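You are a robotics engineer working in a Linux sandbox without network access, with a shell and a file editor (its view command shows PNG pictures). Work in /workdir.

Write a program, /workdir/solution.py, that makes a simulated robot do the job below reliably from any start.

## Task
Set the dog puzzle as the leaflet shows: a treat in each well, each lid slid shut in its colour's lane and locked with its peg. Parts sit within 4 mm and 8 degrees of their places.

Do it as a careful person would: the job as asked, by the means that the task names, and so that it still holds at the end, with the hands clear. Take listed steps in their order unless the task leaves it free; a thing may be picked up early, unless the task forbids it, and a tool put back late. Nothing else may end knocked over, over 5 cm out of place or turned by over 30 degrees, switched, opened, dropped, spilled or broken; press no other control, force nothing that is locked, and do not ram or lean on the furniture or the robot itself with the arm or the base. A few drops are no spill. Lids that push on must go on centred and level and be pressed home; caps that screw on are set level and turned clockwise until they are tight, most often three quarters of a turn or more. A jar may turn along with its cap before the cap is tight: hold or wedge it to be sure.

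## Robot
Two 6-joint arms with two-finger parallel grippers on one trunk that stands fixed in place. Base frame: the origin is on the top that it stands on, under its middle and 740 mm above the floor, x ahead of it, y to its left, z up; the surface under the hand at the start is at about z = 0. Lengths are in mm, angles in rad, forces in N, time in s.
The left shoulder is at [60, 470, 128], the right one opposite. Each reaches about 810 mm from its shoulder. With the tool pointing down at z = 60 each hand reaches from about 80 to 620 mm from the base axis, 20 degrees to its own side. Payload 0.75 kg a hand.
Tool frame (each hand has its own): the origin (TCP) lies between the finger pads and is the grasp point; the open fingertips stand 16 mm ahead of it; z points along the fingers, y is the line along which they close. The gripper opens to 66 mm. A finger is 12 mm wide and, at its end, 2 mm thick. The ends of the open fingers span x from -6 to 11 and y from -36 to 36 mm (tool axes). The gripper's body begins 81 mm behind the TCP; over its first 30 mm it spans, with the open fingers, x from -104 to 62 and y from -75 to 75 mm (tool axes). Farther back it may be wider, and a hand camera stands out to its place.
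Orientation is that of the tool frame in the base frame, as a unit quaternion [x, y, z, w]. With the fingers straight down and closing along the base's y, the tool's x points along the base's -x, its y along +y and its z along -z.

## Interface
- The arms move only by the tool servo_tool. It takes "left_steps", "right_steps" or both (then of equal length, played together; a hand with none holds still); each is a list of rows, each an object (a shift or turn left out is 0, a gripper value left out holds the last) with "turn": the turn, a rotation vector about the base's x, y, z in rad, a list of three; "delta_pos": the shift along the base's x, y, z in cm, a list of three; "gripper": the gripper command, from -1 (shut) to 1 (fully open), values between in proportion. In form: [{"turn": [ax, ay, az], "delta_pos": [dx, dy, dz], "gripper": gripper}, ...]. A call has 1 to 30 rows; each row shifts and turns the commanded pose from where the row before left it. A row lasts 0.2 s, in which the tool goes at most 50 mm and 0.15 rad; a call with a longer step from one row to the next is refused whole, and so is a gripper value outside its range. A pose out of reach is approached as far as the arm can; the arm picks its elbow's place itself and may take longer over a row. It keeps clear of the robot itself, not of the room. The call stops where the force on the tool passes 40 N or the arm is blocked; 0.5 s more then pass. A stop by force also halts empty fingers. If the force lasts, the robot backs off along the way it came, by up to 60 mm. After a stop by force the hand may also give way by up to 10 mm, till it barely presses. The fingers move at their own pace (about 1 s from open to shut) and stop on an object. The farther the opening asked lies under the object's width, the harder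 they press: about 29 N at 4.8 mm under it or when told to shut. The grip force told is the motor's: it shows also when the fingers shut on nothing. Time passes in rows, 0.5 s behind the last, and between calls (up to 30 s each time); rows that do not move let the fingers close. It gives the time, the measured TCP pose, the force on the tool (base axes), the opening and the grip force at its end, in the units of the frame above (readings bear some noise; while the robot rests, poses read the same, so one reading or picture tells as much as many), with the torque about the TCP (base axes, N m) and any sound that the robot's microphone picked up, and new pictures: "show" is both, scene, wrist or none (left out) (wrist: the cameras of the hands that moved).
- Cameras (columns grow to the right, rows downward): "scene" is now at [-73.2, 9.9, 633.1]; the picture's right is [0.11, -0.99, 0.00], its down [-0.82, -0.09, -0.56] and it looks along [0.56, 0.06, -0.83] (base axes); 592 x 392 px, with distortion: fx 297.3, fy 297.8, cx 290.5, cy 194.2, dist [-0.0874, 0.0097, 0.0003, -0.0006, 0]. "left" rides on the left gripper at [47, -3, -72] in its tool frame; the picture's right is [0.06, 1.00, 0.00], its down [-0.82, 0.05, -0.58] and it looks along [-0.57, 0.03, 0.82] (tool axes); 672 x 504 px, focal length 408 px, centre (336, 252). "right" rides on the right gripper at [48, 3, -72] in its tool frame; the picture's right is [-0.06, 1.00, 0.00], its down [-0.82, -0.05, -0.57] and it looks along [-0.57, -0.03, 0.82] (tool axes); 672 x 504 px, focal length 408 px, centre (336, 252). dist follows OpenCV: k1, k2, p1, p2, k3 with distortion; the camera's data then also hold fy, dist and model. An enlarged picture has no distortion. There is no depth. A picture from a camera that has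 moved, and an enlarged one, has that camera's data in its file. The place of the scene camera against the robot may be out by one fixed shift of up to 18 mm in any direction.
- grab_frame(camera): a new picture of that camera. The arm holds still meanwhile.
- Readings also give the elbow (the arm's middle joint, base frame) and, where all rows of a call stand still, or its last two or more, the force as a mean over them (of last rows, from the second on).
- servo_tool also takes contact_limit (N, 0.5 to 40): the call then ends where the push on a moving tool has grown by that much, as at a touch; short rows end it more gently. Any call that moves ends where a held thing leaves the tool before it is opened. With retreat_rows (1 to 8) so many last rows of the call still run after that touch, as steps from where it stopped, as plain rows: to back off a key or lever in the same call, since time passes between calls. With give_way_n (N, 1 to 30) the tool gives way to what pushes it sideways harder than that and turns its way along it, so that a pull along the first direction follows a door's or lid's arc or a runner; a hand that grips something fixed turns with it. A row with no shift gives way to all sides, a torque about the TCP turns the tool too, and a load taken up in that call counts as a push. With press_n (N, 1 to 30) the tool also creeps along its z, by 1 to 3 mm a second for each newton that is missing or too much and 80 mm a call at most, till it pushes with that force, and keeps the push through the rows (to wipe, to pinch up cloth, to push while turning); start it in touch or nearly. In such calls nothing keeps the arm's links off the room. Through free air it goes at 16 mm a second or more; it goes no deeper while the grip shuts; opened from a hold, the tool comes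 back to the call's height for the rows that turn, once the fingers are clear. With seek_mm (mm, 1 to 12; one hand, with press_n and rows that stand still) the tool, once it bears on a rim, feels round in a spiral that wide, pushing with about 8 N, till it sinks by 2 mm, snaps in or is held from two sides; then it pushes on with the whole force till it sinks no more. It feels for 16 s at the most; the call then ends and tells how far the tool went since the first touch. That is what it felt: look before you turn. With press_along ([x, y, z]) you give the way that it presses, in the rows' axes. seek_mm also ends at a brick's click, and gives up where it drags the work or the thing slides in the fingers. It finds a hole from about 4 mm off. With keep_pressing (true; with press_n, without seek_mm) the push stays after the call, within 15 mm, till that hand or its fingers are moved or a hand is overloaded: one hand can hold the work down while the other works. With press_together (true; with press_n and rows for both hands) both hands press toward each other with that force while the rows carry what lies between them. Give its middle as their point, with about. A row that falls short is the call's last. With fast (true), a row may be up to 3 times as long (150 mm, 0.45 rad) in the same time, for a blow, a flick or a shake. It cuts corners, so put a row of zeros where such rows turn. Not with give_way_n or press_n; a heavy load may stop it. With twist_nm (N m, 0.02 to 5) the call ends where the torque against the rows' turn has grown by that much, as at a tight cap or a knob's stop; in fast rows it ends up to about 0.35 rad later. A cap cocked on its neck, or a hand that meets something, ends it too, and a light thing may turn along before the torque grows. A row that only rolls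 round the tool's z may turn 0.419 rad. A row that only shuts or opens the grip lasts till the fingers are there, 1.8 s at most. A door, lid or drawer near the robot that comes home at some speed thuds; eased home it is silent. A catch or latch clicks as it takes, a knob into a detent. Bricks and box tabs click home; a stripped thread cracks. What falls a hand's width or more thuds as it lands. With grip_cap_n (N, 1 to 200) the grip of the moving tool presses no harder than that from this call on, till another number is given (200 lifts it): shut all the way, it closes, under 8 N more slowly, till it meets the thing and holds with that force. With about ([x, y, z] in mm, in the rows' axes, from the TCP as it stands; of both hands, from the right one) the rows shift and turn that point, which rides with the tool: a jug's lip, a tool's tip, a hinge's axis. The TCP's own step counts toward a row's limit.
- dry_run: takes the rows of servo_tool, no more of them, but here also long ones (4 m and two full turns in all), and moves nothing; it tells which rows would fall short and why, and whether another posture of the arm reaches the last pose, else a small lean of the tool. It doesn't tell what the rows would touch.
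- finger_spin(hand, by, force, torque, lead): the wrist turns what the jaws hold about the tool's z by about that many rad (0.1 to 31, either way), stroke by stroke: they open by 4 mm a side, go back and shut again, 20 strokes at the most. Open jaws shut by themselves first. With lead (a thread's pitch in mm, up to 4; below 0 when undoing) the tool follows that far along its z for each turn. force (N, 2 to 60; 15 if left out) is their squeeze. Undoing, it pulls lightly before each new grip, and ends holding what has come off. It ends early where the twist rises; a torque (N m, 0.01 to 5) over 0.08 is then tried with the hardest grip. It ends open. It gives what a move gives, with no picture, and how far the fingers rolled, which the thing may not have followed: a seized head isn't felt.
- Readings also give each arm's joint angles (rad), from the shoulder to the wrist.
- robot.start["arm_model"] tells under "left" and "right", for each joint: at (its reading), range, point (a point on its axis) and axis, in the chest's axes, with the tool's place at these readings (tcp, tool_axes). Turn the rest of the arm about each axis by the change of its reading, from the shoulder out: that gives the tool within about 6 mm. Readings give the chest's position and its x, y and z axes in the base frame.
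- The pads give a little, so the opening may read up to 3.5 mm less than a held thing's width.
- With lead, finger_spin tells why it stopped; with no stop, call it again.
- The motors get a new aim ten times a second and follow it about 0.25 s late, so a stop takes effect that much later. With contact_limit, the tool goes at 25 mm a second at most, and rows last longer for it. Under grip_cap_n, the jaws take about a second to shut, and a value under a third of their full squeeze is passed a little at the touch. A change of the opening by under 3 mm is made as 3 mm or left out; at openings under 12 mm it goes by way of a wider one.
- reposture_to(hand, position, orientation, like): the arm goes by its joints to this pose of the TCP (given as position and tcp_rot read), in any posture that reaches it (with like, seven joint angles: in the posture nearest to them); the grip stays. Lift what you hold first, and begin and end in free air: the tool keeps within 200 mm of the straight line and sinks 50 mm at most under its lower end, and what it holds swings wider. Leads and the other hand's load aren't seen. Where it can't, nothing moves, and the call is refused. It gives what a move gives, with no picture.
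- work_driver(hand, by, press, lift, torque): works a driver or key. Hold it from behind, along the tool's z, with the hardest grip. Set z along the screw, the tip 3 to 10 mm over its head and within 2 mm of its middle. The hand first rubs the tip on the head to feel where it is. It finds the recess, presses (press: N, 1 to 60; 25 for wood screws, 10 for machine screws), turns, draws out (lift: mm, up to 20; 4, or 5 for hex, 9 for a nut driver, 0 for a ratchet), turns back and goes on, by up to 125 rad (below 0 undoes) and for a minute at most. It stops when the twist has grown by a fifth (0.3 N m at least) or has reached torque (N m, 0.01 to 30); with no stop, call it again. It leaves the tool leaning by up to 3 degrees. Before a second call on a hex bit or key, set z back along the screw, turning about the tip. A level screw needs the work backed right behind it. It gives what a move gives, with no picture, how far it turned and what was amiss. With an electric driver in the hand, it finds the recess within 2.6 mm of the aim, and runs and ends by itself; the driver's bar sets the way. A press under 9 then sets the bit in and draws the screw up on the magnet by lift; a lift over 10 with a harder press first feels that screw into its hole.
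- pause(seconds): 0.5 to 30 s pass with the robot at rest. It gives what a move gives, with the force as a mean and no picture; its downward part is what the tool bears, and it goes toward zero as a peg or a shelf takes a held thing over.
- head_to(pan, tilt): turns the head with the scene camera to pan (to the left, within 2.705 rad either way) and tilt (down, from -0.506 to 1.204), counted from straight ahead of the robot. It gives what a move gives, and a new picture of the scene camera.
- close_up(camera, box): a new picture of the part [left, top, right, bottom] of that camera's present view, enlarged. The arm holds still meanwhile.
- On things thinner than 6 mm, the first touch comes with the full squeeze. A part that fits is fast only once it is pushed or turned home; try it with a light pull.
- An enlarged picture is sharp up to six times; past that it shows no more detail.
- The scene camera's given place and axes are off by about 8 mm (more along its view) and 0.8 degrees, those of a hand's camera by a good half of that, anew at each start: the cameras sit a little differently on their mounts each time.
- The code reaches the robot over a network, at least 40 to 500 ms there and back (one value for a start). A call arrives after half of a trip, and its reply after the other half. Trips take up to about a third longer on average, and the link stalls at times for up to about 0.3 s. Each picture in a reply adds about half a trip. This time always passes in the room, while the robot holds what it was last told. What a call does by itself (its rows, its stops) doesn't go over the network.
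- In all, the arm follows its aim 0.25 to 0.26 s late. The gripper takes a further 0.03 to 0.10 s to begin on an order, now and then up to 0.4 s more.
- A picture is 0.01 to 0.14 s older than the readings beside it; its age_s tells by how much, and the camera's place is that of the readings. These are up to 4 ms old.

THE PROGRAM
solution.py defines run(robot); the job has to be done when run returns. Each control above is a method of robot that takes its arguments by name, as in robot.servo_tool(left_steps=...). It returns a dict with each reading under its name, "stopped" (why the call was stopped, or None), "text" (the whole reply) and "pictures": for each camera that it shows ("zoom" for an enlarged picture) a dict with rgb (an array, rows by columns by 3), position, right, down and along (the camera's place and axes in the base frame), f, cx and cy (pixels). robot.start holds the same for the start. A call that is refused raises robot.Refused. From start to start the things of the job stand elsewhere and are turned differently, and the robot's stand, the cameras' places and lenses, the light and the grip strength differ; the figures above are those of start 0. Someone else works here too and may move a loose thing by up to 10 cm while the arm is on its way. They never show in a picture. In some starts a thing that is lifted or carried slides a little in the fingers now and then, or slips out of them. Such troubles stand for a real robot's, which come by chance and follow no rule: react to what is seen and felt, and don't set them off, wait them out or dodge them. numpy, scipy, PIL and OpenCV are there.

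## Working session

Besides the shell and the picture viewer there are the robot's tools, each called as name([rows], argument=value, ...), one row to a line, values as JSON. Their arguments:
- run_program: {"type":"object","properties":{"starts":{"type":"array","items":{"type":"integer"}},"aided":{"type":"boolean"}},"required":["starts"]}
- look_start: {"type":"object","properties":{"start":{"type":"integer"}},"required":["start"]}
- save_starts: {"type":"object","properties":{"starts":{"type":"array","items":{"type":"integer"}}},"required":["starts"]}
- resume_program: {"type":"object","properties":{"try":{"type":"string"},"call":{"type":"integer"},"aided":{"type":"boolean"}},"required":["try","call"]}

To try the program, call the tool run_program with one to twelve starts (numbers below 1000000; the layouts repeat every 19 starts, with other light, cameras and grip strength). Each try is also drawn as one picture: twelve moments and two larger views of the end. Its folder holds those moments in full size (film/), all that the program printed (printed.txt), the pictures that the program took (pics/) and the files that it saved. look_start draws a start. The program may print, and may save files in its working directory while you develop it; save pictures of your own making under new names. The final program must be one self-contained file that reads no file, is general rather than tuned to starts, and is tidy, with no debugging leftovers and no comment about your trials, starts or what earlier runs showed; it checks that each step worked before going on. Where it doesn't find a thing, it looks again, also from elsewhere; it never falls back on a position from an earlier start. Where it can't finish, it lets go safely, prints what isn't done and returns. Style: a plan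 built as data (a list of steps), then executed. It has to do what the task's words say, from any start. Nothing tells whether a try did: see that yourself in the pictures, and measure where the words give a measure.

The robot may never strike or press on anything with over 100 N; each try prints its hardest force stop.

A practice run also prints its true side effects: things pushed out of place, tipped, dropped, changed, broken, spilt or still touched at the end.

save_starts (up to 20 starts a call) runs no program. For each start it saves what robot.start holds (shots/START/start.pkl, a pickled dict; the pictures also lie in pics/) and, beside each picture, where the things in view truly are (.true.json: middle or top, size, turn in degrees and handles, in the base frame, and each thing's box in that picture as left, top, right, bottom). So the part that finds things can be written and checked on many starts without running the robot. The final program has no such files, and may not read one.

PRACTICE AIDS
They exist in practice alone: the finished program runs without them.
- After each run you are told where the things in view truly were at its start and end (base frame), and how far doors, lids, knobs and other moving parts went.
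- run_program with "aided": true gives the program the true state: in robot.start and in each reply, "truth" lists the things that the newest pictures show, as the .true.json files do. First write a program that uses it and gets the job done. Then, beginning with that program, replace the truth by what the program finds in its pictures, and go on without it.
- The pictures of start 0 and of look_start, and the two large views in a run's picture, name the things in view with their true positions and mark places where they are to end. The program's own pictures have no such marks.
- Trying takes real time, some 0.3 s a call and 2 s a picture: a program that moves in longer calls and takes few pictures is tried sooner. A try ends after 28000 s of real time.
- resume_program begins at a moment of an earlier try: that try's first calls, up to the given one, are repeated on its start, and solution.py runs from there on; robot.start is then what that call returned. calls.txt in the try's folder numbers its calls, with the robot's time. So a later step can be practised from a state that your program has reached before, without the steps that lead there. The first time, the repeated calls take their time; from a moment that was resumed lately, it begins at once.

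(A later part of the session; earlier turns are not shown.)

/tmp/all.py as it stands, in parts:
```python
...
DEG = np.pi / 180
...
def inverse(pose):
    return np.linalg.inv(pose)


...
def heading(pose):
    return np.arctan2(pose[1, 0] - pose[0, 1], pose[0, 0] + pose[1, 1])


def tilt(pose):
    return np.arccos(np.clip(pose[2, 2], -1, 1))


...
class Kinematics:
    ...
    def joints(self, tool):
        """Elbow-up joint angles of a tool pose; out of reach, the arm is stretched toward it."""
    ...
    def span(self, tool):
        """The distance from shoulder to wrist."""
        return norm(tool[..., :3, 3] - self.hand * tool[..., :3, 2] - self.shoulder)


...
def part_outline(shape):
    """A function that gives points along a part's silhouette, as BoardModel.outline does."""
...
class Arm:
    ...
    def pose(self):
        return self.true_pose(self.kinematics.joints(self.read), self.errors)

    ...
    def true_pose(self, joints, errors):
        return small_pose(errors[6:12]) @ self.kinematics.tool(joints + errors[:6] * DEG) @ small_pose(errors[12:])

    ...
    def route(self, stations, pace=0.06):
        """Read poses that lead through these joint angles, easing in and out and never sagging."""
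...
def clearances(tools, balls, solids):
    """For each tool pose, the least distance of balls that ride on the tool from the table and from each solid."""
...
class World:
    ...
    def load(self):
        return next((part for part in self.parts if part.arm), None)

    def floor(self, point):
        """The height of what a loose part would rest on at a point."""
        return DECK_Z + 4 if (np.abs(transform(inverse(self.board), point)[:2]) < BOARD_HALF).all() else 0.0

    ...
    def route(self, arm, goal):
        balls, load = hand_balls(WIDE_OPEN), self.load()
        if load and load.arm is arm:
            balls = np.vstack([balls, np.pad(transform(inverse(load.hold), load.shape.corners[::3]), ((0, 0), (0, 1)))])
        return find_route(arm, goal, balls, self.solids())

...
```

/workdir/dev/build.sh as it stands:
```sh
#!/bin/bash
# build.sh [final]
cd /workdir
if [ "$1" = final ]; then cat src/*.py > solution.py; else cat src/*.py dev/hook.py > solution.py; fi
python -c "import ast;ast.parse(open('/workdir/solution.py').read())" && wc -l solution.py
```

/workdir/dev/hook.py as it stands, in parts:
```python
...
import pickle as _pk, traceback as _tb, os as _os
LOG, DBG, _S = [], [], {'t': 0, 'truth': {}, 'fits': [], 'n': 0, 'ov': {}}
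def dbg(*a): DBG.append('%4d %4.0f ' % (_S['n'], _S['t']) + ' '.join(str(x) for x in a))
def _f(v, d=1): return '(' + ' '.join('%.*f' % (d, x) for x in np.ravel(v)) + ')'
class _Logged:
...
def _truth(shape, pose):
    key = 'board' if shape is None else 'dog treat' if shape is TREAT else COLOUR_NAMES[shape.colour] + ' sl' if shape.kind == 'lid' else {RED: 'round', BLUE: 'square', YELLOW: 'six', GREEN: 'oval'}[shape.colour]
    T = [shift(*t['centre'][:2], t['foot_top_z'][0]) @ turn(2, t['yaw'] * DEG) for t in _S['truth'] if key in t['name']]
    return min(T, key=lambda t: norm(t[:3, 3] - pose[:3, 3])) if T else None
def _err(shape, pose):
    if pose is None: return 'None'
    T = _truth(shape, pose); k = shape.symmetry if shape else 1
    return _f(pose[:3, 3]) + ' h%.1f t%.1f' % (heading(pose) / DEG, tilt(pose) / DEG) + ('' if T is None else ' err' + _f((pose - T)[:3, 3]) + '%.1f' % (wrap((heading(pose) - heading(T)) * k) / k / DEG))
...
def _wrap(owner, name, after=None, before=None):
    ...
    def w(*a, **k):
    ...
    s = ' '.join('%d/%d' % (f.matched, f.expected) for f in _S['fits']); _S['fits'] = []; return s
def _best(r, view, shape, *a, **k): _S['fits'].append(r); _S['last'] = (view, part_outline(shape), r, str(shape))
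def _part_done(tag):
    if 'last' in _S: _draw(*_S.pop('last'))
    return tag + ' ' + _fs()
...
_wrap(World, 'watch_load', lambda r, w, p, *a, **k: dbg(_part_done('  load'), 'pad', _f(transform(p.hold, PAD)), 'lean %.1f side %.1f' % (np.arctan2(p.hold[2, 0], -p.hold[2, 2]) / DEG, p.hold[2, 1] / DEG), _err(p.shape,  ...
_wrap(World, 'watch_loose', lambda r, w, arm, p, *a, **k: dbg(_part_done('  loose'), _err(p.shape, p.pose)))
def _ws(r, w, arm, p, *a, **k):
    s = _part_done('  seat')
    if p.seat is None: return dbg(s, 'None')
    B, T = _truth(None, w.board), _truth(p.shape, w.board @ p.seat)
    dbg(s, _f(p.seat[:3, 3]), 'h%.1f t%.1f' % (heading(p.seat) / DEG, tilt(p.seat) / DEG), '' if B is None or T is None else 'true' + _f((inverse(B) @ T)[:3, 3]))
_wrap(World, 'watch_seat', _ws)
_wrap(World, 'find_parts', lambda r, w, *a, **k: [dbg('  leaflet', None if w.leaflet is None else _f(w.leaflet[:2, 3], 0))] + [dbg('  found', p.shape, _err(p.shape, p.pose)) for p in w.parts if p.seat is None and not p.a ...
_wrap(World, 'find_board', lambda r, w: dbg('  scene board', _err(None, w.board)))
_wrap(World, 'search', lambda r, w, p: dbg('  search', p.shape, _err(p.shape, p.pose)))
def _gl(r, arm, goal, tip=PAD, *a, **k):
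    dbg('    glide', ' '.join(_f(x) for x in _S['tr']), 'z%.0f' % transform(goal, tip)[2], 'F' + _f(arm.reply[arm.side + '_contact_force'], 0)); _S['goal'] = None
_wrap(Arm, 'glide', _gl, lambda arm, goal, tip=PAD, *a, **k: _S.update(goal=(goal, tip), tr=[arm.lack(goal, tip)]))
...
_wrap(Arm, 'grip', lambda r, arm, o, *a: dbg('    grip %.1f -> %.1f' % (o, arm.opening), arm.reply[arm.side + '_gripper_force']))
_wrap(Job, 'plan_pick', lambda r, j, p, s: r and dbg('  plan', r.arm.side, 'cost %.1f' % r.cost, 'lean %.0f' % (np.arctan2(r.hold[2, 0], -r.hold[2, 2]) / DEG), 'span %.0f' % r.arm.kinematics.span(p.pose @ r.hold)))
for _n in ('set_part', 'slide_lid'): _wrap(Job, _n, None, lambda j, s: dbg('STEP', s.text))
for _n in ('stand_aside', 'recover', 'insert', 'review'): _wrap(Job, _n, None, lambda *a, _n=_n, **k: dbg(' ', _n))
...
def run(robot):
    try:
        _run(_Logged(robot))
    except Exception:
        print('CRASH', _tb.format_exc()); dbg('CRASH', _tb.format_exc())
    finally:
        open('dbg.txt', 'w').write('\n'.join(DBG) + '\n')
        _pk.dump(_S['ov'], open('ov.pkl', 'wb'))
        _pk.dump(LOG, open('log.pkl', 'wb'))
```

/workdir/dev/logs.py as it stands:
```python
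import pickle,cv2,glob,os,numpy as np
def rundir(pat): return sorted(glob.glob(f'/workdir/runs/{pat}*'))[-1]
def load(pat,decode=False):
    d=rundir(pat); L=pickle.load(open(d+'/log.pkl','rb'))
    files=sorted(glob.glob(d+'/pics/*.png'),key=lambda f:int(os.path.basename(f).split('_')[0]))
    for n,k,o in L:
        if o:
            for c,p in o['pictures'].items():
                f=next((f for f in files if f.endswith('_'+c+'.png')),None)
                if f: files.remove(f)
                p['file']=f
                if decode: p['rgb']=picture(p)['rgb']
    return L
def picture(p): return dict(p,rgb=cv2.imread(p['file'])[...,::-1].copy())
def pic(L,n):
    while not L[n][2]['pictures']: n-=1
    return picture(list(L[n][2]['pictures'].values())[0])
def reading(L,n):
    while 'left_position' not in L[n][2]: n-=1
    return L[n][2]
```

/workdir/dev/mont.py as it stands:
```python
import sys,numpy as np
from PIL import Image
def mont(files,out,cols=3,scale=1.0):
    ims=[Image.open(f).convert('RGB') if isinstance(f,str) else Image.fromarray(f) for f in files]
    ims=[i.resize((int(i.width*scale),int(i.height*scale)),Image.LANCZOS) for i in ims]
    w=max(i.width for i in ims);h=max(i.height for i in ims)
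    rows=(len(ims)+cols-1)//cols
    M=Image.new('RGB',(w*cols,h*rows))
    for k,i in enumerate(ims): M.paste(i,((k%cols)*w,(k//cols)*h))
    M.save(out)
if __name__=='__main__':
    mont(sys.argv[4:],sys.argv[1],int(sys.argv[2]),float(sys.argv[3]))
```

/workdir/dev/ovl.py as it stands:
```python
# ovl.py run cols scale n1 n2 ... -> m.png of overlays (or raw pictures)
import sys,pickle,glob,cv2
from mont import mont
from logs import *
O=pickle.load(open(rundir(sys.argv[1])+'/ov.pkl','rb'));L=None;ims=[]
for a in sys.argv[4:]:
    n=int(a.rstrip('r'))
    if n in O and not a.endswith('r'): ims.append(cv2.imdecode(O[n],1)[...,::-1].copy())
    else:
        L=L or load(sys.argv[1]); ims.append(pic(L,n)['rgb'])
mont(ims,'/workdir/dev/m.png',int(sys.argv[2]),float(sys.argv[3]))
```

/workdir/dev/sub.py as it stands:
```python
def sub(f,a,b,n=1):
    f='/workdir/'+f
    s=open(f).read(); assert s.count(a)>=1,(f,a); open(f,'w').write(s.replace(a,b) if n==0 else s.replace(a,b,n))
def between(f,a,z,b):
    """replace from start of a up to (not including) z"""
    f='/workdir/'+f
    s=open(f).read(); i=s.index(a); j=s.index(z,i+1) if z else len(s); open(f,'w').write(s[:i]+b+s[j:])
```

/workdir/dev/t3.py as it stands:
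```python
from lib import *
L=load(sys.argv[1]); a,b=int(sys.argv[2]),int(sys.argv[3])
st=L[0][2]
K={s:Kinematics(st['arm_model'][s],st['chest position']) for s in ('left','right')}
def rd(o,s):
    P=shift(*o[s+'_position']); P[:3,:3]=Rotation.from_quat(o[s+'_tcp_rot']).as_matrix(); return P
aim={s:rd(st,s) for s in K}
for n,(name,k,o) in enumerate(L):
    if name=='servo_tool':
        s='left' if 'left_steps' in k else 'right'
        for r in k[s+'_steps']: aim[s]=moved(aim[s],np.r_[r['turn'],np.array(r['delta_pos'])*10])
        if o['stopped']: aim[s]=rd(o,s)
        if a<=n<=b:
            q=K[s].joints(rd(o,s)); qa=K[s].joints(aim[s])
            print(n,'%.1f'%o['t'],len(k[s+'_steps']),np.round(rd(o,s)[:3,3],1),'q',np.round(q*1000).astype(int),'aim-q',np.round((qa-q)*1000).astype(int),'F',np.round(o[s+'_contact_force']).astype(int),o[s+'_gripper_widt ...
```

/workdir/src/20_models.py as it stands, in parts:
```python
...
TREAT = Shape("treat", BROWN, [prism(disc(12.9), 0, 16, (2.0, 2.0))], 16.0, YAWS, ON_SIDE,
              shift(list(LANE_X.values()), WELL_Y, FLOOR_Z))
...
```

```bash
cd /workdir/dev; python - <<'E'
from sub import *
between('dev/hook.py',"def _best(","def _part_done","""def _best(r, view, shape, poses, cov):
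    _S['fits'].append(r)
    if 'last' not in _S or r.share > _S['last'][2].share: _S['last'] = (view, part_outline(shape), r, str(shape))
    CASES.append(dict(n=_S['n'], shape=str(shape), poses=np.array(poses), cov=cov, board=view.board, hidden=cv2.imencode('.png', view.hidden)[1], pose=r.pose, matched=r.matched, expected=r.expected))
""")
sub('dev/hook.py',"LOG, DBG, _S = [], [],","CASES = []\nLOG, DBG, _S = [], [],")
between('dev/hook.py',"_wrap(World, 'watch_loose'","_wrap(World, 'find_parts'","""def _ws(r, w, arm, p, *a, **k):
    s = _part_done('  part')
    if p.pose is None or w.floor(p.pose[:3, 3]) == 0: return dbg(s, _err(p.shape, p.pose))
    B, T, seat = _truth(None, w.board), _truth(p.shape, p.pose), inverse(w.board) @ p.pose
    dbg(s, 'seat', _f(seat[:3, 3]), 'h%.1f t%.1f' % (heading(seat) / DEG, tilt(seat) / DEG), '' if B is None or T is None else 'true' + _f((inverse(B) @ T)[:3, 3]))
_wrap(World, 'watch_part', _ws)
def _route(r, arm, goal, balls, solids):
    g = clearances(arm.true_pose(arm.kinematics.joints(np.array([arm.aim, *arm.route(r)])), arm.errors), balls, solids).min(-1)
    if g.min() < min(g[0], g[-1], 12) - 3 or g.min() < -4: dbg('    ROUTE tight', arm.side, len(r), _f([g[0], g.min(), g[-1]]))
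_wrap(None, 'find_route', _route)
""")
between('dev/hook.py',"_wrap(Job, 'plan_pick'","for _n in ('set_part'","""_wrap(Job, 'plan_pick', lambda r, j, p, s: r and dbg('  plan', r[0].side, 'lean %.0f' % (np.arctan2(r[1][2, 0], -r[1][2, 2]) / DEG), 'span %.0f' % r[0].kinematics.span(p.pose @ r[1])))
""")
sub('dev/hook.py',"        _pk.dump(LOG,","        _pk.dump(CASES, open('cases.pkl', 'wb'))\n        _pk.dump(LOG,")
sub('dev/hook.py',"' '.join(_f(x) for x in _S['tr']), 'z%.0f'","' '.join(_f(x) for x in _S['tr']).replace('-0.0', '0.0'), 'z%.0f'")
E
cat > show.sh <<'E'
#!/bin/bash
# show.sh RUN [brief|mid|full] : condensed trace
d=$(ls -d /workdir/runs/$1* | tail -1)
case ${2:-brief} in
 brief) grep -E "STEP|SETBACK|CRASH|Error|seat|ROUTE|stand_aside|review|search|hookerr|dry.*short|File" $d/dbg.txt | sed -E 's/STEP (put a treat into the|lay the|slide the|lock the) ([a-z]+).*/\1 \2/; s/put a treat into the/TREAT/; s/lay the/LAY/; s/slide the/SLIDE/; s/lock the/PEG/; s/ +/ /g';;
 mid) grep -vE "found|fit_board|leaflet|glide|every row| cal [1-7] " $d/dbg.txt | sed -E 's/ +/ /g';;
 full) sed -E 's/ +/ /g' $d/dbg.txt;;
esac
E
chmod +x show.sh; cd ..; dev/build.sh
```

```text
1880 solution.py
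```

run_program(starts=[12], aided=true)

```text
start 12: the program ran to its end; ended at 3651 s after 1562 calls; force stops 1, the hardest at 40 N; side effects: none; picture: runs/011_start12/film.png
truly, at the start (base frame, mm): dog puzzle board middle [172.0, 13.0, 21.0], turned 91.0 degrees; dog treat middle [301.0, -215.0, 12.0], turned -118.0 degrees; red sliding lid middle [368.0, 35.0, 16.0], turned -94.0 degrees; round peg middle [415.0, -116.0, 26.0], turned -133.0 degrees; dog treat middle [273.0, -268.0, 12.0], turned -118.0 degrees; blue sliding lid middle [130.0, 301.0, 16.0], turned -85.0 degrees; square peg middle [437.0, 180.0, 26.0], turned -43.0 degrees; dog treat middle [354.0, -243.0, 12.0], turned -118.0 degrees; yellow sliding lid middle [428.0, 350.0, 16.0], turned -24.0 degrees; six-sided peg middle [481.0, -251.0, 26.0], turned 34.0 degrees; dog treat middle [326.0, -296.0, 12.0], turned -118.0 degrees; green sliding lid middle [332.0, 203.0, 16.0], turned -88.0 degrees; oval peg middle [309.0, 326.0, 26.0], turned -115.0 degrees; treat dish middle [313.0, -256.0, 4.0], turned -118.0 degrees; leaflet middle [668.0, 12.0, 133.0], turned -89.0 degrees
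truly, at the end (base frame, mm): dog puzzle board middle [172.0, 13.0, 21.0], turned 91.0 degrees; red sliding lid middle [123.0, -101.0, 46.0], turned -89.0 degrees; round peg middle [174.0, -99.0, 36.0], turned -44.0 degrees; blue sliding lid middle [122.0, -25.0, 46.0], turned 91.0 degrees; square peg middle [172.0, -24.0, 36.0], turned -89.0 degrees; yellow sliding lid middle [121.0, 50.0, 46.0], turned -89.0 degrees; six-sided peg middle [172.0, 50.0, 36.0], turned 91.0 degrees; green sliding lid middle [120.0, 124.0, 46.0], turned -89.0 degrees; oval peg middle [171.0, 126.0, 36.0], turned 88.0 degrees; treat dish middle [313.0, -255.0, 4.0], turned -118.0 degrees
While trying to lay the red lid into its lane: the right arm stopped: stopped in row 1 (right hand): the force on the tool passed its limit at 40 N (the readings are from after the stop); the commanded pose is now the measured one.
While trying to lock the blue lid with its peg: the blue peg cannot be set the way it is held now.
While trying to lock the blue lid with its peg: the blue peg does not sit right.
While trying to check the yellow lid: the yellow lid is not where it was.
While trying to lay the yellow lid into its lane: the yellow lid is nowhere to be seen.
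While trying to lay the yellow lid into its lane: the yellow lid is nowhere to be seen.
While trying to lay the yellow lid into its lane: the yellow lid is nowhere to be seen.
While trying to lay the yellow lid into its lane: the yellow lid is nowhere to be seen.
While trying to lay the yellow lid into its lane: the yellow lid is nowhere to be seen.
While trying to lay the yellow lid into its lane: the yellow lid is nowhere to be seen.
While trying to lay the yellow lid into its lane: the yellow lid is nowhere to be seen.
While trying to lay the yellow lid into its lane: the yellow lid is nowhere to be seen.
While trying to lock the green lid with its peg: the green peg is not where it was.
While trying to lock the green lid with its peg: the green peg is not where it was.
While trying to lock the green lid with its peg: the green peg is not where it was.
While trying to lock the green lid with its peg: the green peg is not where it was.
While trying to lock the green lid with its peg: the green peg is not where it was.
While trying to lock the green lid with its peg: the green peg is not where it was.
While trying to lock the green lid with its peg: the green peg is not where it was.
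While trying to lock the green lid with its peg: the green peg is not where it was.
Not done: lay the yellow lid into its lane; slide the yellow lid shut; lock the green lid with its peg.
```

```bash
cd /workdir; dev/show.sh 011 brief | head -70 | cut -c1-200
```

```text
 29 87 TREAT red
 64 140 part 83/117 seat (-113.4 49.9 10.1) h-0.1 t0.2 true(-113.1 51.0 10.0)
 64 140 TREAT blue
 92 184 part 77/113 seat (-39.1 47.1 10.1) h0.5 t0.1 true(-39.2 47.7 10.0)
 92 184 TREAT yellow
 122 233 part 71/113 seat (37.8 48.8 10.1) h-0.2 t0.1 true(38.9 49.3 10.0)
 122 233 TREAT green
 149 274 part 59/86 seat (110.1 48.6 10.0) h-0.1 t0.0 true(110.9 48.1 10.0)
 149 274 LAY red
 183 318 SETBACK nudge the right arm stopped: stopped in row 1 (right hand): the force on the tool passed its limit at 40 N (the readings are from after the stop); the commanded pose is now the measur
 188 329 LAY red
 215 365 part 101/111 seat (-112.1 -20.8 27.9) h0.2 t2.1 true(-113.3 -18.0 30.0)
 215 365 SLIDE red
 217 368 part 143/160 seat (-112.3 -18.4 28.2) h0.1 t1.0 true(-113.3 -18.0 30.0)
 235 392 part 62/64 seat (-112.6 49.5 28.9) h-0.0 t1.3 true(-113.1 51.0 30.0)
 235 392 LAY blue
 270 448 part 141/160 seat (-38.1 -19.9 30.3) h0.0 t0.8 true(-37.3 -19.4 30.0)
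 270 448 SLIDE blue
 273 462 part 113/117 seat (-38.1 -20.1 30.2) h0.4 t0.1 true(-37.3 -19.4 30.0)
 290 483 part 48/61 seat (-36.8 49.7 29.1) h0.0 t1.1 true(-37.1 50.7 30.0)
 290 483 LAY yellow
 319 530 part 154/155 seat (37.6 -19.8 30.3) h-0.3 t1.5 true(37.7 -19.7 30.0)
 319 530 SLIDE yellow
 321 533 part 147/158 seat (37.2 -19.8 30.1) h-0.1 t2.3 true(37.7 -19.7 30.0)
 338 557 part 59/64 seat (38.1 49.5 28.6) h-0.1 t1.4 true(37.9 50.3 30.0)
 338 557 LAY green
 365 594 part 151/160 seat (111.8 -19.3 29.6) h-0.6 t3.5 true(112.7 -19.0 30.0)
 365 594 SLIDE green
 367 596 part 128/139 seat (111.2 -19.1 28.5) h-0.4 t0.5 true(112.7 -19.0 30.0)
 384 620 part 61/65 seat (112.2 49.5 28.6) h0.0 t1.4 true(111.9 50.1 30.0)
 384 620 PEG red
 428 685 part 69/95 seat (-112.2 -1.0 10.9) h-0.1 t0.1 true(-112.0 -0.0 10.0)
 428 685 PEG blue
 448 722 SETBACK insert the blue peg cannot be set the way it is held now
 454 735 PEG blue
 484 775 part 64/127 64/127 158/160 seat (-55.5 -2.3 40.9) h-0.6 t78.4 true(-30.0 -1.5 30.0)
 484 775 SETBACK insert the blue peg does not sit right
 488 786 PEG blue
 490 792 part 53/128 125/147 113/160 seat (-56.7 -2.2 39.0) h1.3 t85.0 true(-30.0 -1.5 30.0)
 493 800 part 40/112 141/160 150/160 seat (-55.7 -2.1 40.9) h1.2 t79.9 true(-30.0 -1.5 30.0)
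 497 815 part 37/85 136/142 68/134 seat (-54.6 -2.2 41.1) h-0.1 t78.1 true(-30.0 -1.5 30.0)
 501 820 part 25/80 134/138 seat (-54.6 -2.3 41.0) h-0.2 t78.0 true(-30.0 -1.5 30.0)
 507 829 stand_aside
 525 858 PEG blue
 554 900 part 106/121 seat (-37.7 -0.6 10.4) h-0.1 t0.1 true(-37.0 0.6 10.0)
 554 900 PEG yellow
 587 952 part 85/110 seat (36.9 -0.6 11.0) h0.1 t0.6 true(37.0 -0.6 10.0)
 587 952 PEG green
 633 1023 part 88/104 seat (112.8 -1.1 11.7) h-2.4 t0.2 true(113.0 -1.0 10.0)
 633 1023 review
 636 1036 part 58/66 seat (-112.5 49.4 29.1) h0.1 t0.4 true(-113.1 51.0 30.0)
 638 1038 part 75/76 seat (-112.3 -1.2 11.5) h0.0 t0.2 true(-112.0 -0.0 10.0)
 640 1041 part 61/66 seat (-38.7 49.1 28.5) h-0.1 t1.3 true(-37.1 50.7 30.0)
 642 1044 part 90/95 seat (-37.7 -0.8 10.7) h0.0 t0.3 true(-37.0 0.6 10.0)
 644 1047 SETBACK watch_part the yellow lid is not where it was
 654 1074 part 76/76 seat (37.0 -1.1 11.0) h-0.0 t0.1 true(37.0 -0.6 10.0)
 656 1077 part 60/67 seat (113.1 49.4 28.8) h0.1 t0.8 true(111.9 50.1 30.0)
 658 1079 part 68/71 seat (112.8 -1.1 12.0) h-2.2 t0.1 true(113.0 -1.0 10.0)
 658 1079 LAY yellow
 745 1338 SETBACK search the yellow lid is nowhere to be seen
 745 1338 search yellow lid None
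 752 1353 LAY yellow
 838 1606 SETBACK search the yellow lid is nowhere to be seen
 838 1606 search yellow lid None
 845 1621 LAY yellow
 931 1875 SETBACK search the yellow lid is nowhere to be seen
 931 1875 search yellow lid None
 938 1890 review
 940 1897 part 58/66 seat (-113.1 49.2 29.0) h0.0 t0.4 true(-113.1 51.0 30.0)
 942 1900 part 74/75 seat (-112.4 -1.2 12.3) h-0.1 t0.2 true(-112.0 -0.0 10.0)
```

```bash
cd /workdir; dev/show.sh 011 full | awk '($1>=149 && $1<=215) || ($1>=428 && $1<=484) || ($1>=642 && $1<=646)' | grep -v "found\|fit_board" | cut -c1-330; cd dev; python t3.py 011 175 184; python ovl.py 011 3 0.7 171 177 444 448 456 460 484 644 654
```

```text
 149 274 board 123/149 0/0 79/238 (174.3 15.6 -0.3) h91.9 t0.0 err(2.3 2.6 -0.3)0.9
 149 274 part 59/86 seat (110.1 48.6 10.0) h-0.1 t0.0 true(110.9 48.1 10.0)
 149 274 STEP lay the red lid into its lane
 149 274 plan right lean -20 span 534
 151 277 part 103/103 103/103 (369.7 40.6 -0.1) h86.4 t0.0 err(1.7 5.6 -0.1)0.4
 151 277 plan right lean -20 span 535
 155 284 glide (-1.3 4.1 -38.3) (0.8 3.0 -16.5) (-0.3 0.1 -9.2) (-0.3 -0.6 -0.9) z45 F(2 1 3)
 156 284 part 154/154 154/154 (369.9 40.2 0.0) h86.5 t0.2 err(1.9 5.2 0.0)0.5
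 156 284 glide (0.0 -1.0 -4.8) z41 F(2 1 3)
 162 291 glide (0.0 -1.0 -28.8) (1.6 0.9 -17.4) (0.0 -1.5 -8.7) (1.1 -0.1 -0.7) (-0.2 1.3 0.6) (0.2 1.7 2.4) (-0.5 0.3 2.5) z17 F(-4 -6 2)
 163 293 grip 0.0 -> 20.5 21.8
 165 295 load 136/146 pad (0.1 0.0 14.2) lean -20.6 side -0.3 (371.7 44.4 79.9) h86.7 t0.5 err(2.7 5.4 0.9)0.7
 165 295 insert
 167 300 load 94/145 99/146 pad (0.0 -0.1 14.4) lean -20.2 side -0.0 (200.8 -99.5 79.0) h92.1 t0.4 err(3.8 2.5 1.0)1.1
 167 300 board 134/169 107/166 71/122 (173.7 15.6 0.1) h91.7 t0.1 err(1.7 2.6 0.1)0.7
 167 300 glide (-3.7 3.3 -3.9) z75 F(3 6 0)
 169 304 glide (-3.7 3.3 -31.9) (0.9 1.3 -9.6) (0.7 -0.6 -1.6) z47 F(2 2 3)
 170 304 load 111/146 pad (0.1 0.0 14.4) lean -21.1 side -0.4 (196.3 -95.9 48.7) h92.2 t1.4 err(4.3 2.1 0.7)1.2
 170 304 board 132/167 105/169 54/97 (174.0 15.6 -0.0) h91.8 t0.0 err(2.0 2.6 -0.0)0.8
 174 308 glide (1.1 -0.4 -7.0) (0.2 -1.0 -0.4) (-0.7 1.4 1.9) (0.3 1.1 2.0) (0.2 0.6 1.7) z42 F(-2 -2 2)
 183 318 SETBACK nudge the right arm stopped: stopped in row 1 (right hand): the force on the tool passed its limit at 40 N (the readings are from after the stop); the commanded pose is now the measured one
 183 318 glide (0.2 0.6 -9.3) (-0.1 -1.2 -6.4) (-0.3 0.1 -4.0) (-0.4 0.5 -2.5) (-0.6 0.3 -2.1) (-0.8 0.2 -2.0) (-0.8 0.3 -1.8) (-0.8 0.2 -1.8) (-0.9 0.2 -1.8) (-1.0 0.0 -1.7) z31 F(0 -2 1)
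 183 318 recover
 184 319 grip 0.0 -> 20.5 22.5
 188 329 scene board (173.8 15.6 0.0) h91.8 t0.0 err(1.8 2.6 0.0)0.8
 188 329 STEP lay the red lid into its lane
 188 329 insert
 190 336 load 67/136 82/137 pad (-2.4 1.7 15.4) lean -11.2 side -1.0 (201.6 -94.2 79.7) h90.4 t10.0 err(7.6 7.8 3.7)-0.6
 190 336 board 140/185 103/182 74/132 (174.1 15.8 0.1) h91.7 t0.0 err(2.1 2.8 0.1)0.7
 191 339 glide (-4.2 -1.9 -4.6) (1.8 -3.1 -5.8) z75 F(-4 -7 -1)
 194 343 glide (1.7 -3.1 -33.8) (1.5 1.3 -11.4) (-0.7 1.2 -3.4) (-0.4 0.5 0.3) z47 F(-0 -1 2)
 195 343 load 97/138 103/146 pad (-0.6 0.4 14.0) lean -17.7 side -2.6 (195.4 -99.7 48.2) h93.0 t6.7 err(4.4 1.3 0.2)2.0
 195 343 board 132/164 105/172 60/96 (174.0 15.7 0.2) h91.7 t0.0 err(2.0 2.7 0.2)0.7
 198 347 glide (2.0 3.5 -6.4) (-1.2 -0.5 -1.7) (-0.7 0.3 -2.3) (0.3 0.1 -2.0) z42 F(2 7 -2)
 208 358 glide (0.3 0.1 -13.0) (0.3 -0.1 -13.0) (-0.5 -1.8 -12.7) (0.2 0.4 -7.0) (0.2 -0.5 -4.1) (-0.7 -0.6 -2.9) (-0.9 -0.8 -2.6) (-1.0 -0.7 -2.5) (-0.8 -0.7 -2.6) (-0.9 -0.7 -2.6) z31 F(2 2 -3)
 211 361 glide (0.0 0.0 -2.3) (0.2 0.0 -2.5) (-0.1 -0.5 -1.7) (-0.2 -0.6 -1.2) z44 F(3 3 6)
 212 362 grip 27.5 -> 27.4 0.0
 215 365 board 245/284 158/252 131/264 (174.0 16.0 -0.1) h91.8 t0.1 err(2.0 3.0 -0.1)0.8
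 215 365 part 101/111 seat (-112.1 -20.8 27.9) h0.2 t2.1 true(-113.3 -18.0 30.0)
 215 365 STEP slide the red lid shut
 428 685 board 145/158 93/252 44/87 (173.2 16.0 0.1) h91.6 t0.1 err(1.2 3.0 0.1)0.6
 428 685 part 69/95 seat (-112.2 -1.0 10.9) h-0.1 t0.1 true(-112.0 -0.0 10.0)
 428 685 STEP lock the blue lid with its peg
 428 685 plan left lean -0 span 491
 431 696 part 138/140 138/140 (436.2 185.8 0.9) h48.1 t0.1 err(-0.8 5.8 0.9)1.1
 431 696 plan left lean -0 span 490
 435 702 glide (1.5 -5.9 -50.6) (0.0 -0.3 -22.0) (0.6 0.2 -7.3) (0.1 1.2 -0.2) z67 F(2 -1 4)
 436 702 part 160/160 160/160 (436.2 185.7 0.7) h47.9 t0.1 err(-0.8 5.7 0.7)0.9
 436 702 glide (0.1 1.1 -4.4) z63 F(2 -1 4)
 439 707 glide (0.1 1.1 -26.4) (0.7 0.2 -17.0) (0.6 0.1 -6.8) (0.0 -0.1 0.4) z41 F(2 -2 3)
 440 708 grip 0.0 -> 20.9 22.0
 442 711 load 96/97 pad (0.1 1.1 38.4) lean 0.5 side 0.6 (439.9 184.2 78.9) h47.6 t0.6 err(-0.1 6.2 -0.1)0.6
 442 711 insert
 444 717 load 33/99 42/95 pad (0.5 6.1 46.1) lean 12.0 side 0.4 (160.8 -13.9 71.1) h-87.4 t12.5 err(-11.2 3.1 -4.9)0.6
 444 717 board 128/163 76/158 63/146 (174.1 15.8 0.5) h91.7 t0.1 err(2.1 2.8 0.5)0.7
 445 719 glide (15.3 -7.8 4.3) (1.1 -1.6 8.6) z75 F(3 -15 1)
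 447 722 glide (1.1 -1.6 -19.4) (-0.7 -1.6 -7.5) (-0.8 0.0 -0.7) z47 F(1 -2 3)
 448 722 load 42/95 88/111 pad (-0.9 8.1 57.1) lean 25.6 side 0.7 (161.7 -23.1 40.6) h-88.0 t13.4 err(-19.3 1.9 -13.4)1.0
 448 722 board 102/142 83/145 59/121 (174.0 16.2 0.3) h91.7 t0.1 err(2.0 3.2 0.3)0.7
 448 722 SETBACK insert the blue peg cannot be set the way it is held now
 448 722 recover
 449 724 grip 0.0 -> 20.9 22.3
 454 735 scene board (173.9 15.6 0.0) h91.8 t0.0 err(1.9 2.6 0.0)0.8
 454 735 STEP lock the blue lid with its peg
 454 735 insert
 456 743 load 58/108 58/110 pad (-0.9 7.6 57.1) lean 26.3 side 0.5 (177.3 -11.0 74.9) h-177.3 t3.1 err(2.3 17.0 -16.1)1.7
 456 743 board 174/208 94/177 75/196 (174.1 16.0 -0.4) h91.7 t0.1 err(2.1 3.0 -0.4)0.7
 457 745 glide (-1.1 -10.5 -0.3) (1.2 3.6 -3.8) z75 F(-0 1 1)
 460 749 glide (1.2 3.7 -31.8) (2.6 -3.5 -7.7) (1.7 -0.7 0.6) (1.0 0.3 2.6) z47 F(-1 -2 3)
 461 749 load 66/113 70/114 pad (-0.8 7.9 58.4) lean 25.9 side 0.3 (175.1 -21.8 42.5) h-178.4 t0.4 err(2.1 14.2 -18.5)1.6
 461 749 board 130/154 95/164 63/141 (174.0 16.1 -0.1) h91.8 t0.1 err(2.0 3.1 -0.1)0.8
 469 758 glide (1.1 0.5 -8.5) (-1.0 0.2 -2.9) (-0.9 0.3 0.0) (-1.0 -0.6 0.8) (1.7 0.2 0.7) (0.5 -1.8 2.5) (-2.0 -0.1 2.2) (1.1 0.7 1.9) (0.9 0.7 2.0) z34 F(-0 -0 2)
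 472 762 glide (0.9 0.7 -9.0) (-1.2 0.1 -7.0) (0.4 1.3 -3.1) (-0.5 -1.4 1.0) z23 F(-1 0 2)
 480 771 glide (0.0 0.0 -11.2) (-0.1 0.8 -3.7) (0.3 -0.1 -2.3) (0.2 0.0 -2.3) (0.0 1.0 -2.5) (-0.1 1.2 -2.4) (-0.1 1.2 -2.4) (-0.2 0.9 -2.1) (-0.1 -0.7 -0.7) z69 F(-1 5 14)
 481 772 grip 27.9 -> 28.1 0.1
 484 775 board 172/211 128/201 109/199 (174.0 15.8 -0.1) h91.9 t0.0 err(2.0 2.8 -0.1)0.9
 484 775 part 64/127 64/127 158/160 seat (-55.5 -2.3 40.9) h-0.6 t78.4 true(-30.0 -1.5 30.0)
 484 775 SETBACK insert the blue peg does not sit right
 484 775 recover
 642 1044 board 171/204 123/204 106/173 (173.0 16.2 0.8) h91.7 t0.1 err(1.0 3.2 0.8)0.7
 642 1044 part 90/95 seat (-37.7 -0.8 10.7) h0.0 t0.3 true(-37.0 0.6 10.0)
 644 1047 board 152/199 83/133 108/293 (173.7 15.5 -0.1) h91.8 t0.1 err(1.7 2.5 -0.1)0.8
 644 1047 SETBACK watch_part the yellow lid is not where it was
 644 1047 part 17/18 18/19 None
 644 1047 recover
175 309.6 3 [ 199.7 -108.6   60.3] q [1230   68 2120  -91  635  297] aim-q [ 15  24  -8 -29  -6  35] F [ 1 -2  8] 20.5
176 310.9 3 [ 199.9 -110.    57.9] q [1228   68 2130  -92  621  296] aim-q [ 18  31 -13 -33   0  41] F [ 0 -1  8] 20.5
177 312.0 2 [ 200.  -110.4   56.3] q [1227   69 2136  -91  612  293] aim-q [ 19  38 -14 -34  -4  45] F [-1 -5 12] 20.5
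178 313.1 2 [ 200.2 -110.2   56. ] q [1227   71 2135  -95  613  298] aim-q [ 19  42 -10 -32 -13  46] F [-2 -9 17] 20.5
179 314.2 2 [ 200.4 -110.2   55.8] q [1227   71 2137  -96  608  301] aim-q [ 20  47 -10 -28 -16  42] F [ -2 -10  19] 20.5
180 315.3 2 [ 200.4 -110.3   55.6] q [1228   70 2139  -99  606  307] aim-q [ 20  52 -11 -22 -17  34] F [ -2 -12  24] 20.5
181 316.2 1 [ 200.4 -110.3   55.6] q [1227   70 2140  -96  604  301] aim-q [ 22  57 -11 -22 -19  34] F [ -6 -19  25] 20.5
182 317.0 1 [ 200.5 -110.3   55.6] q [1226   70 2139  -96  604  301] aim-q [ 24  62 -11 -21 -22  34] F [ -4 -19  30] 20.5
183 318.3 1 [ 200.6 -110.1   55.5] q [1226   71 2139  -96  604  301] aim-q [0 0 0 0 0 0] F [ 0 -2  1] 20.5
184 319.2 1 [ 200.6 -110.1   55.6] q [1226   71 2139  -96  604  301] aim-q [0 0 0 0 0 0] F [-1 -2  0] 20.5
```

View /workdir/dev/m.png

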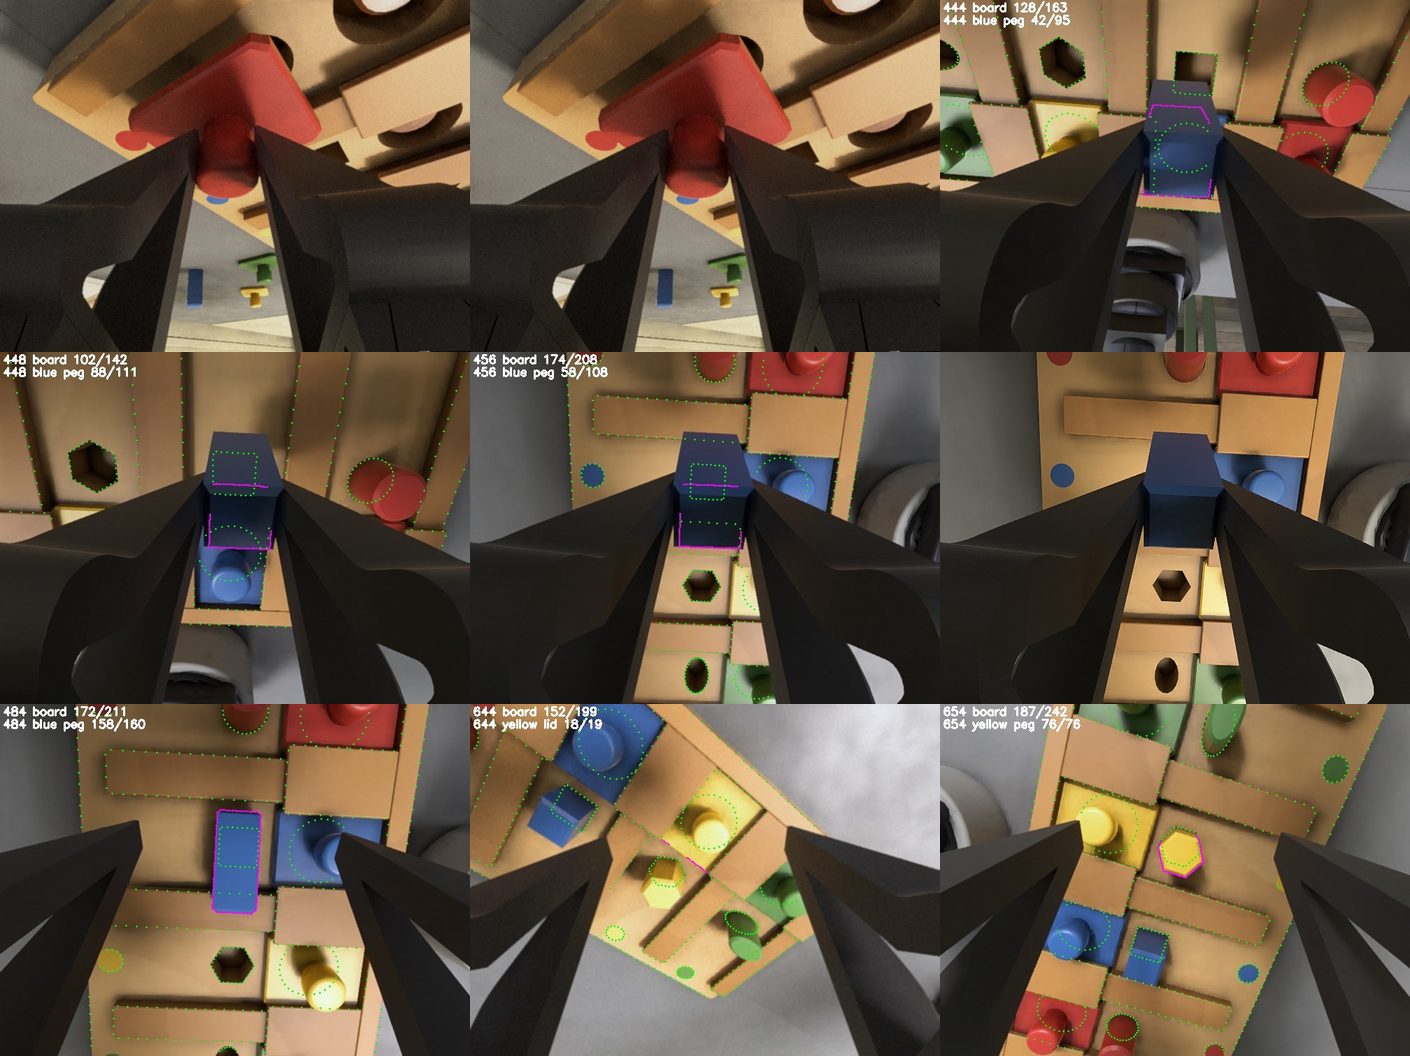

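```bash
cd /workdir; dev/show.sh 011 mid | awk '$1>=930' | grep -B3 -A3 "green peg is not" | head -40 | cut -c1-200; dev/show.sh 011 full | awk '($1>=385 && $1<=428) || ($1>=587 && $1<=633)' | cut -c1-420; cd dev; python - <<'E'
from lib import *
L=load('011'); F=[]
for n,(name,k,o) in enumerate(L[:660]):
    if name=='servo_tool':
        s='left' if 'left_steps' in k else 'right'
        if len(k[s+'_steps'])<8 and sum(r['delta_pos'][2] for r in k[s+'_steps'])<-0.1: F.append((o[s+'_contact_force'][2],n))
F.sort(); print(np.percentile([f for f,_ in F],[5,25,50,75,90,95])); print(F[-30:])
E
```

```text
1433 3330 plan right lean -20 span 456
1435 3335 part 0/90 86/135 (573.8 -683.1 0.5) h129.7 t0.2 err(402.8 -809.1 -9.5)41.7
1435 3335 plan right lean -20 span 508
1437 3339 SETBACK watch_part the green peg is not where it was
1437 3339 part 17/117 None
1437 3339 recover
1440 3345 scene board (174.0 15.6 0.0) h91.7 t0.0 err(2.0 2.6 0.0)0.7
--
1444 3356 plan right lean -20 span 456
1446 3360 part 0/91 88/144 (576.3 -685.8 1.0) h126.7 t0.1 err(405.3 -811.8 -9.0)38.7
1446 3360 plan right lean -20 span 513
1448 3365 SETBACK watch_part the green peg is not where it was
1448 3365 part 7/96 None
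1448 3365 recover
1451 3371 scene board (174.0 15.6 0.0) h91.7 t0.0 err(2.0 2.6 0.0)0.7
--
1455 3382 plan right lean -20 span 377
1457 3386 part 3/75 85/129 (512.3 -649.1 -0.9) h144.9 t0.0 err(341.3 -775.1 -10.9)56.9
1457 3386 plan right lean -20 span 433
1459 3388 SETBACK watch_part the green peg is not where it was
1459 3388 part 3/115 None
1459 3388 recover
1462 3394 scene board (174.0 15.6 0.0) h91.8 t0.0 err(2.0 2.6 0.0)0.8
--
1479 3436 plan right lean -20 span 376
1482 3447 part 4/82 87/128 (511.0 -646.6 -0.7) h140.0 t0.0 err(340.0 -772.6 -10.7)52.0
1482 3447 plan right lean -20 span 433
1484 3450 SETBACK watch_part the green peg is not where it was
1484 3450 part 2/105 None
1484 3450 recover
1487 3455 scene board (174.1 15.6 0.0) h91.7 t0.0 err(2.1 2.6 0.0)0.7
--
1491 3466 plan right lean -20 span 375
1493 3470 part 3/68 84/130 (511.0 -647.3 -1.6) h143.6 t0.0 err(340.0 -773.3 -11.6)55.6
1493 3470 plan right lean 10 span 536
1495 3476 SETBACK watch_part the green peg is not where it was
1495 3476 part 0/102 None
1495 3476 recover
1498 3482 scene board (174.0 15.7 0.0) h91.8 t0.0 err(2.0 2.7 0.0)0.8
--
 388 634 part 122/124 123/124 (418.7 -109.0 1.3) h1.1 t0.1 err(3.7 7.0 1.3)-0.9
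 388 634 plan right lean -0 span 523
 392 640 glide (-2.0 -0.2 -51.2) (3.3 -0.9 -21.1) (0.5 -0.6 -8.8) (0.0 0.1 -0.5) z67 F(1 1 3)
 393 640 part 159/160 159/160 (419.0 -109.0 1.3) h0.6 t0.2 err(4.0 7.0 1.3)-1.4
 393 640 glide (0.4 0.1 -4.4) z63 F(1 1 3)
 396 645 glide (0.4 0.1 -26.4) (0.3 0.4 -15.5) (-0.3 -0.2 -6.9) (0.4 0.4 0.1) z41 F(1 2 3)
 397 646 grip 0.0 -> 23.2 21.8
 399 649 load 106/110 pad (0.0 -1.7 37.9) lean -1.5 side -0.5 (422.1 -106.4 80.9) h0.6 t1.3 err(4.1 6.6 -0.1)-0.4
 399 649 insert
 401 654 load 68/109 70/109 pad (0.1 -1.6 38.1) lean -1.5 side -0.6 (184.3 -95.2 77.4) h90.1 t1.2 err(4.3 1.8 0.4)-0.9
 401 654 board 144/177 89/255 64/126 (173.0 16.0 0.5) h91.7 t0.0 err(1.0 3.0 0.5)0.7
 402 655 glide (-7.0 -1.2 -1.9) (0.6 -0.7 -2.2) z75 F(3 9 0)
 404 658 glide (0.6 -0.7 -30.2) (0.6 0.6 -9.9) (-0.2 0.2 -1.6) z47 F(1 1 2)
 405 658 load 57/109 64/111 pad (0.4 1.1 41.1) lean -4.6 side -1.3 (178.0 -96.4 46.0) h92.9 t3.4 err(4.0 1.6 -2.0)-0.1
 405 658 board 117/142 67/210 41/85 (173.3 15.7 0.5) h91.5 t0.0 err(1.3 2.7 0.5)0.5
 411 665 glide (-0.7 -0.4 -11.3) (-0.2 -0.4 -3.9) (0.2 0.2 -2.1) (0.4 0.7 -1.6) (0.3 -0.9 -1.4) (0.3 -0.8 -1.4) (0.4 0.4 -0.8) z35 F(0 2 0)
 420 675 glide (0.4 0.4 -11.8) (-1.5 -0.5 -11.2) (-0.7 0.2 -9.2) (-0.2 -0.1 -5.1) (0.0 -0.9 -3.2) (-1.0 -0.9 -1.7) (-0.2 0.2 3.6) (0.3 0.5 3.6) (0.9 0.6 1.9) (1.1 0.9 1.2) z24 F(0 0 -4)
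 424 681 glide (0.0 0.0 -11.0) (-0.5 -0.6 -3.3) (-0.7 -0.6 -3.2) (-1.2 -1.2 -2.2) (-1.7 -1.0 0.2) z53 F(2 1 10)
 425 682 grip 30.2 -> 30.0 0.1
 428 685 board 145/158 93/252 44/87 (173.2 16.0 0.1) h91.6 t0.1 err(1.2 3.0 0.1)0.6
 428 685 part 69/95 seat (-112.2 -1.0 10.9) h-0.1 t0.1 true(-112.0 -0.0 10.0)
 428 685 STEP lock the blue lid with its peg
 428 685 plan left lean -0 span 491
 587 952 board 176/211 57/103 117/293 (173.4 15.4 -0.1) h91.7 t0.0 err(1.4 2.4 -0.1)0.7
 587 952 part 85/110 seat (36.9 -0.6 11.0) h0.1 t0.6 true(37.0 -0.6 10.0)
 587 952 STEP lock the green lid with its peg
 587 952 plan left lean -0 span 310
 590 963 part 119/125 120/125 (306.1 329.6 1.8) h66.4 t0.1 err(-2.9 3.6 1.8)1.4
 590 963 plan left lean -0 span 310
 594 970 glide (2.6 -2.9 -55.7) (2.9 -0.8 -27.0) (1.2 0.7 -9.9) (-0.4 0.8 -1.4) z68 F(1 -1 3)
 595 970 part 158/160 158/160 (306.1 329.8 1.5) h66.3 t0.2 err(-2.9 3.8 1.5)1.3
 595 970 glide (-0.5 1.0 -5.8) z63 F(1 -1 3)
 598 975 glide (-0.5 1.0 -27.8) (0.7 -0.4 -18.2) (1.1 -0.6 -7.1) (-0.6 -0.1 -0.1) z41 F(1 -0 3)
 599 976 grip 0.0 -> 16.0 21.5
 601 979 load 91/106 pad (1.4 0.3 39.3) lean 0.5 side -0.1 (309.4 328.2 83.1) h65.8 t1.9 err(-1.6 3.2 2.1)-0.2
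 601 979 insert
 603 986 load 53/105 54/108 pad (-2.8 0.6 42.4) lean -4.9 side -0.6 (166.4 135.6 75.2) h-89.4 t6.5 err(-0.6 3.6 -0.8)-1.4
 603 986 board 138/156 46/100 68/117 (173.6 15.7 -0.1) h91.6 t0.1 err(1.6 2.7 -0.1)0.6
 604 988 glide (5.0 -7.3 -0.5) (3.2 -0.1 -2.0) z75 F(3 -8 0)
 606 991 glide (3.2 -0.2 -30.0) (2.2 -0.3 -9.5) (0.4 -0.2 -1.2) z47 F(-1 -2 3)
 607 991 load 51/109 52/108 pad (-1.1 0.3 42.3) lean -0.3 side -0.2 (171.4 126.8 48.3) h-80.8 t4.8 err(1.4 -1.2 -0.7)6.2
 607 991 board 119/149 43/117 67/120 (173.7 15.7 -0.0) h91.7 t0.1 err(1.7 2.7 -0.0)0.7
 615 1001 glide (-0.1 1.5 -14.2) (-4.6 0.6 -6.9) (1.9 -1.3 1.1) (0.7 -2.4 2.8) (-0.9 0.8 2.8) (-0.7 0.3 3.0) (-0.6 -0.4 3.2) (1.5 0.2 3.4) (0.9 -0.4 3.5) z34 F(0 -1 1)
 626 1014 glide (0.9 -0.5 -7.5) (-1.0 0.4 -5.6) (-0.4 1.7 -3.8) (-0.1 1.9 -3.4) (0.2 0.9 2.4) (0.5 0.4 2.4) (0.8 -1.1 2.4) (0.6 -2.8 2.2) (0.4 -3.3 2.0) (0.2 -3.2 1.9) (-0.5 -2.6 1.6) (-0.5 -1.6 1.5) z23 F(-1 4 -5)
 629 1019 glide (0.0 0.0 -10.7) (0.0 4.1 -10.6) (0.5 4.4 -6.9) (0.9 3.6 -1.4) z53 F(0 -2 4)
 630 1020 grip 23.0 -> 23.2 0.1
 633 1023 board 254/277 150/269 145/206 (173.8 15.8 -0.2) h91.8 t0.1 err(1.8 2.8 -0.2)0.8
 633 1023 part 88/104 seat (112.8 -1.1 11.7) h-2.4 t0.2 true(113.0 -1.0 10.0)
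 633 1023 review
[ 0.15  2.5   3.2   3.7   9.7  13.43]
[(7.5, 176), (8.3, 517), (8.5, 175), (9.5, 474), (9.9, 422), (10.1, 424), (10.2, 203), (10.5, 475), (10.6, 518), (10.8, 618), (11.0, 416), (12.2, 519), (12.3, 423), (12.3, 476), (12.5, 177), (13.4, 477), (13.4, 478), (13.5, 204), (13.5, 479), (13.5, 480), (14.1, 520), (14.5, 205), (16.6, 521), (17.2, 178), (18.1, 206), (18.9, 179), (19.7, 207), (23.7, 180), (24.8, 181), (29.7, 182)]
```

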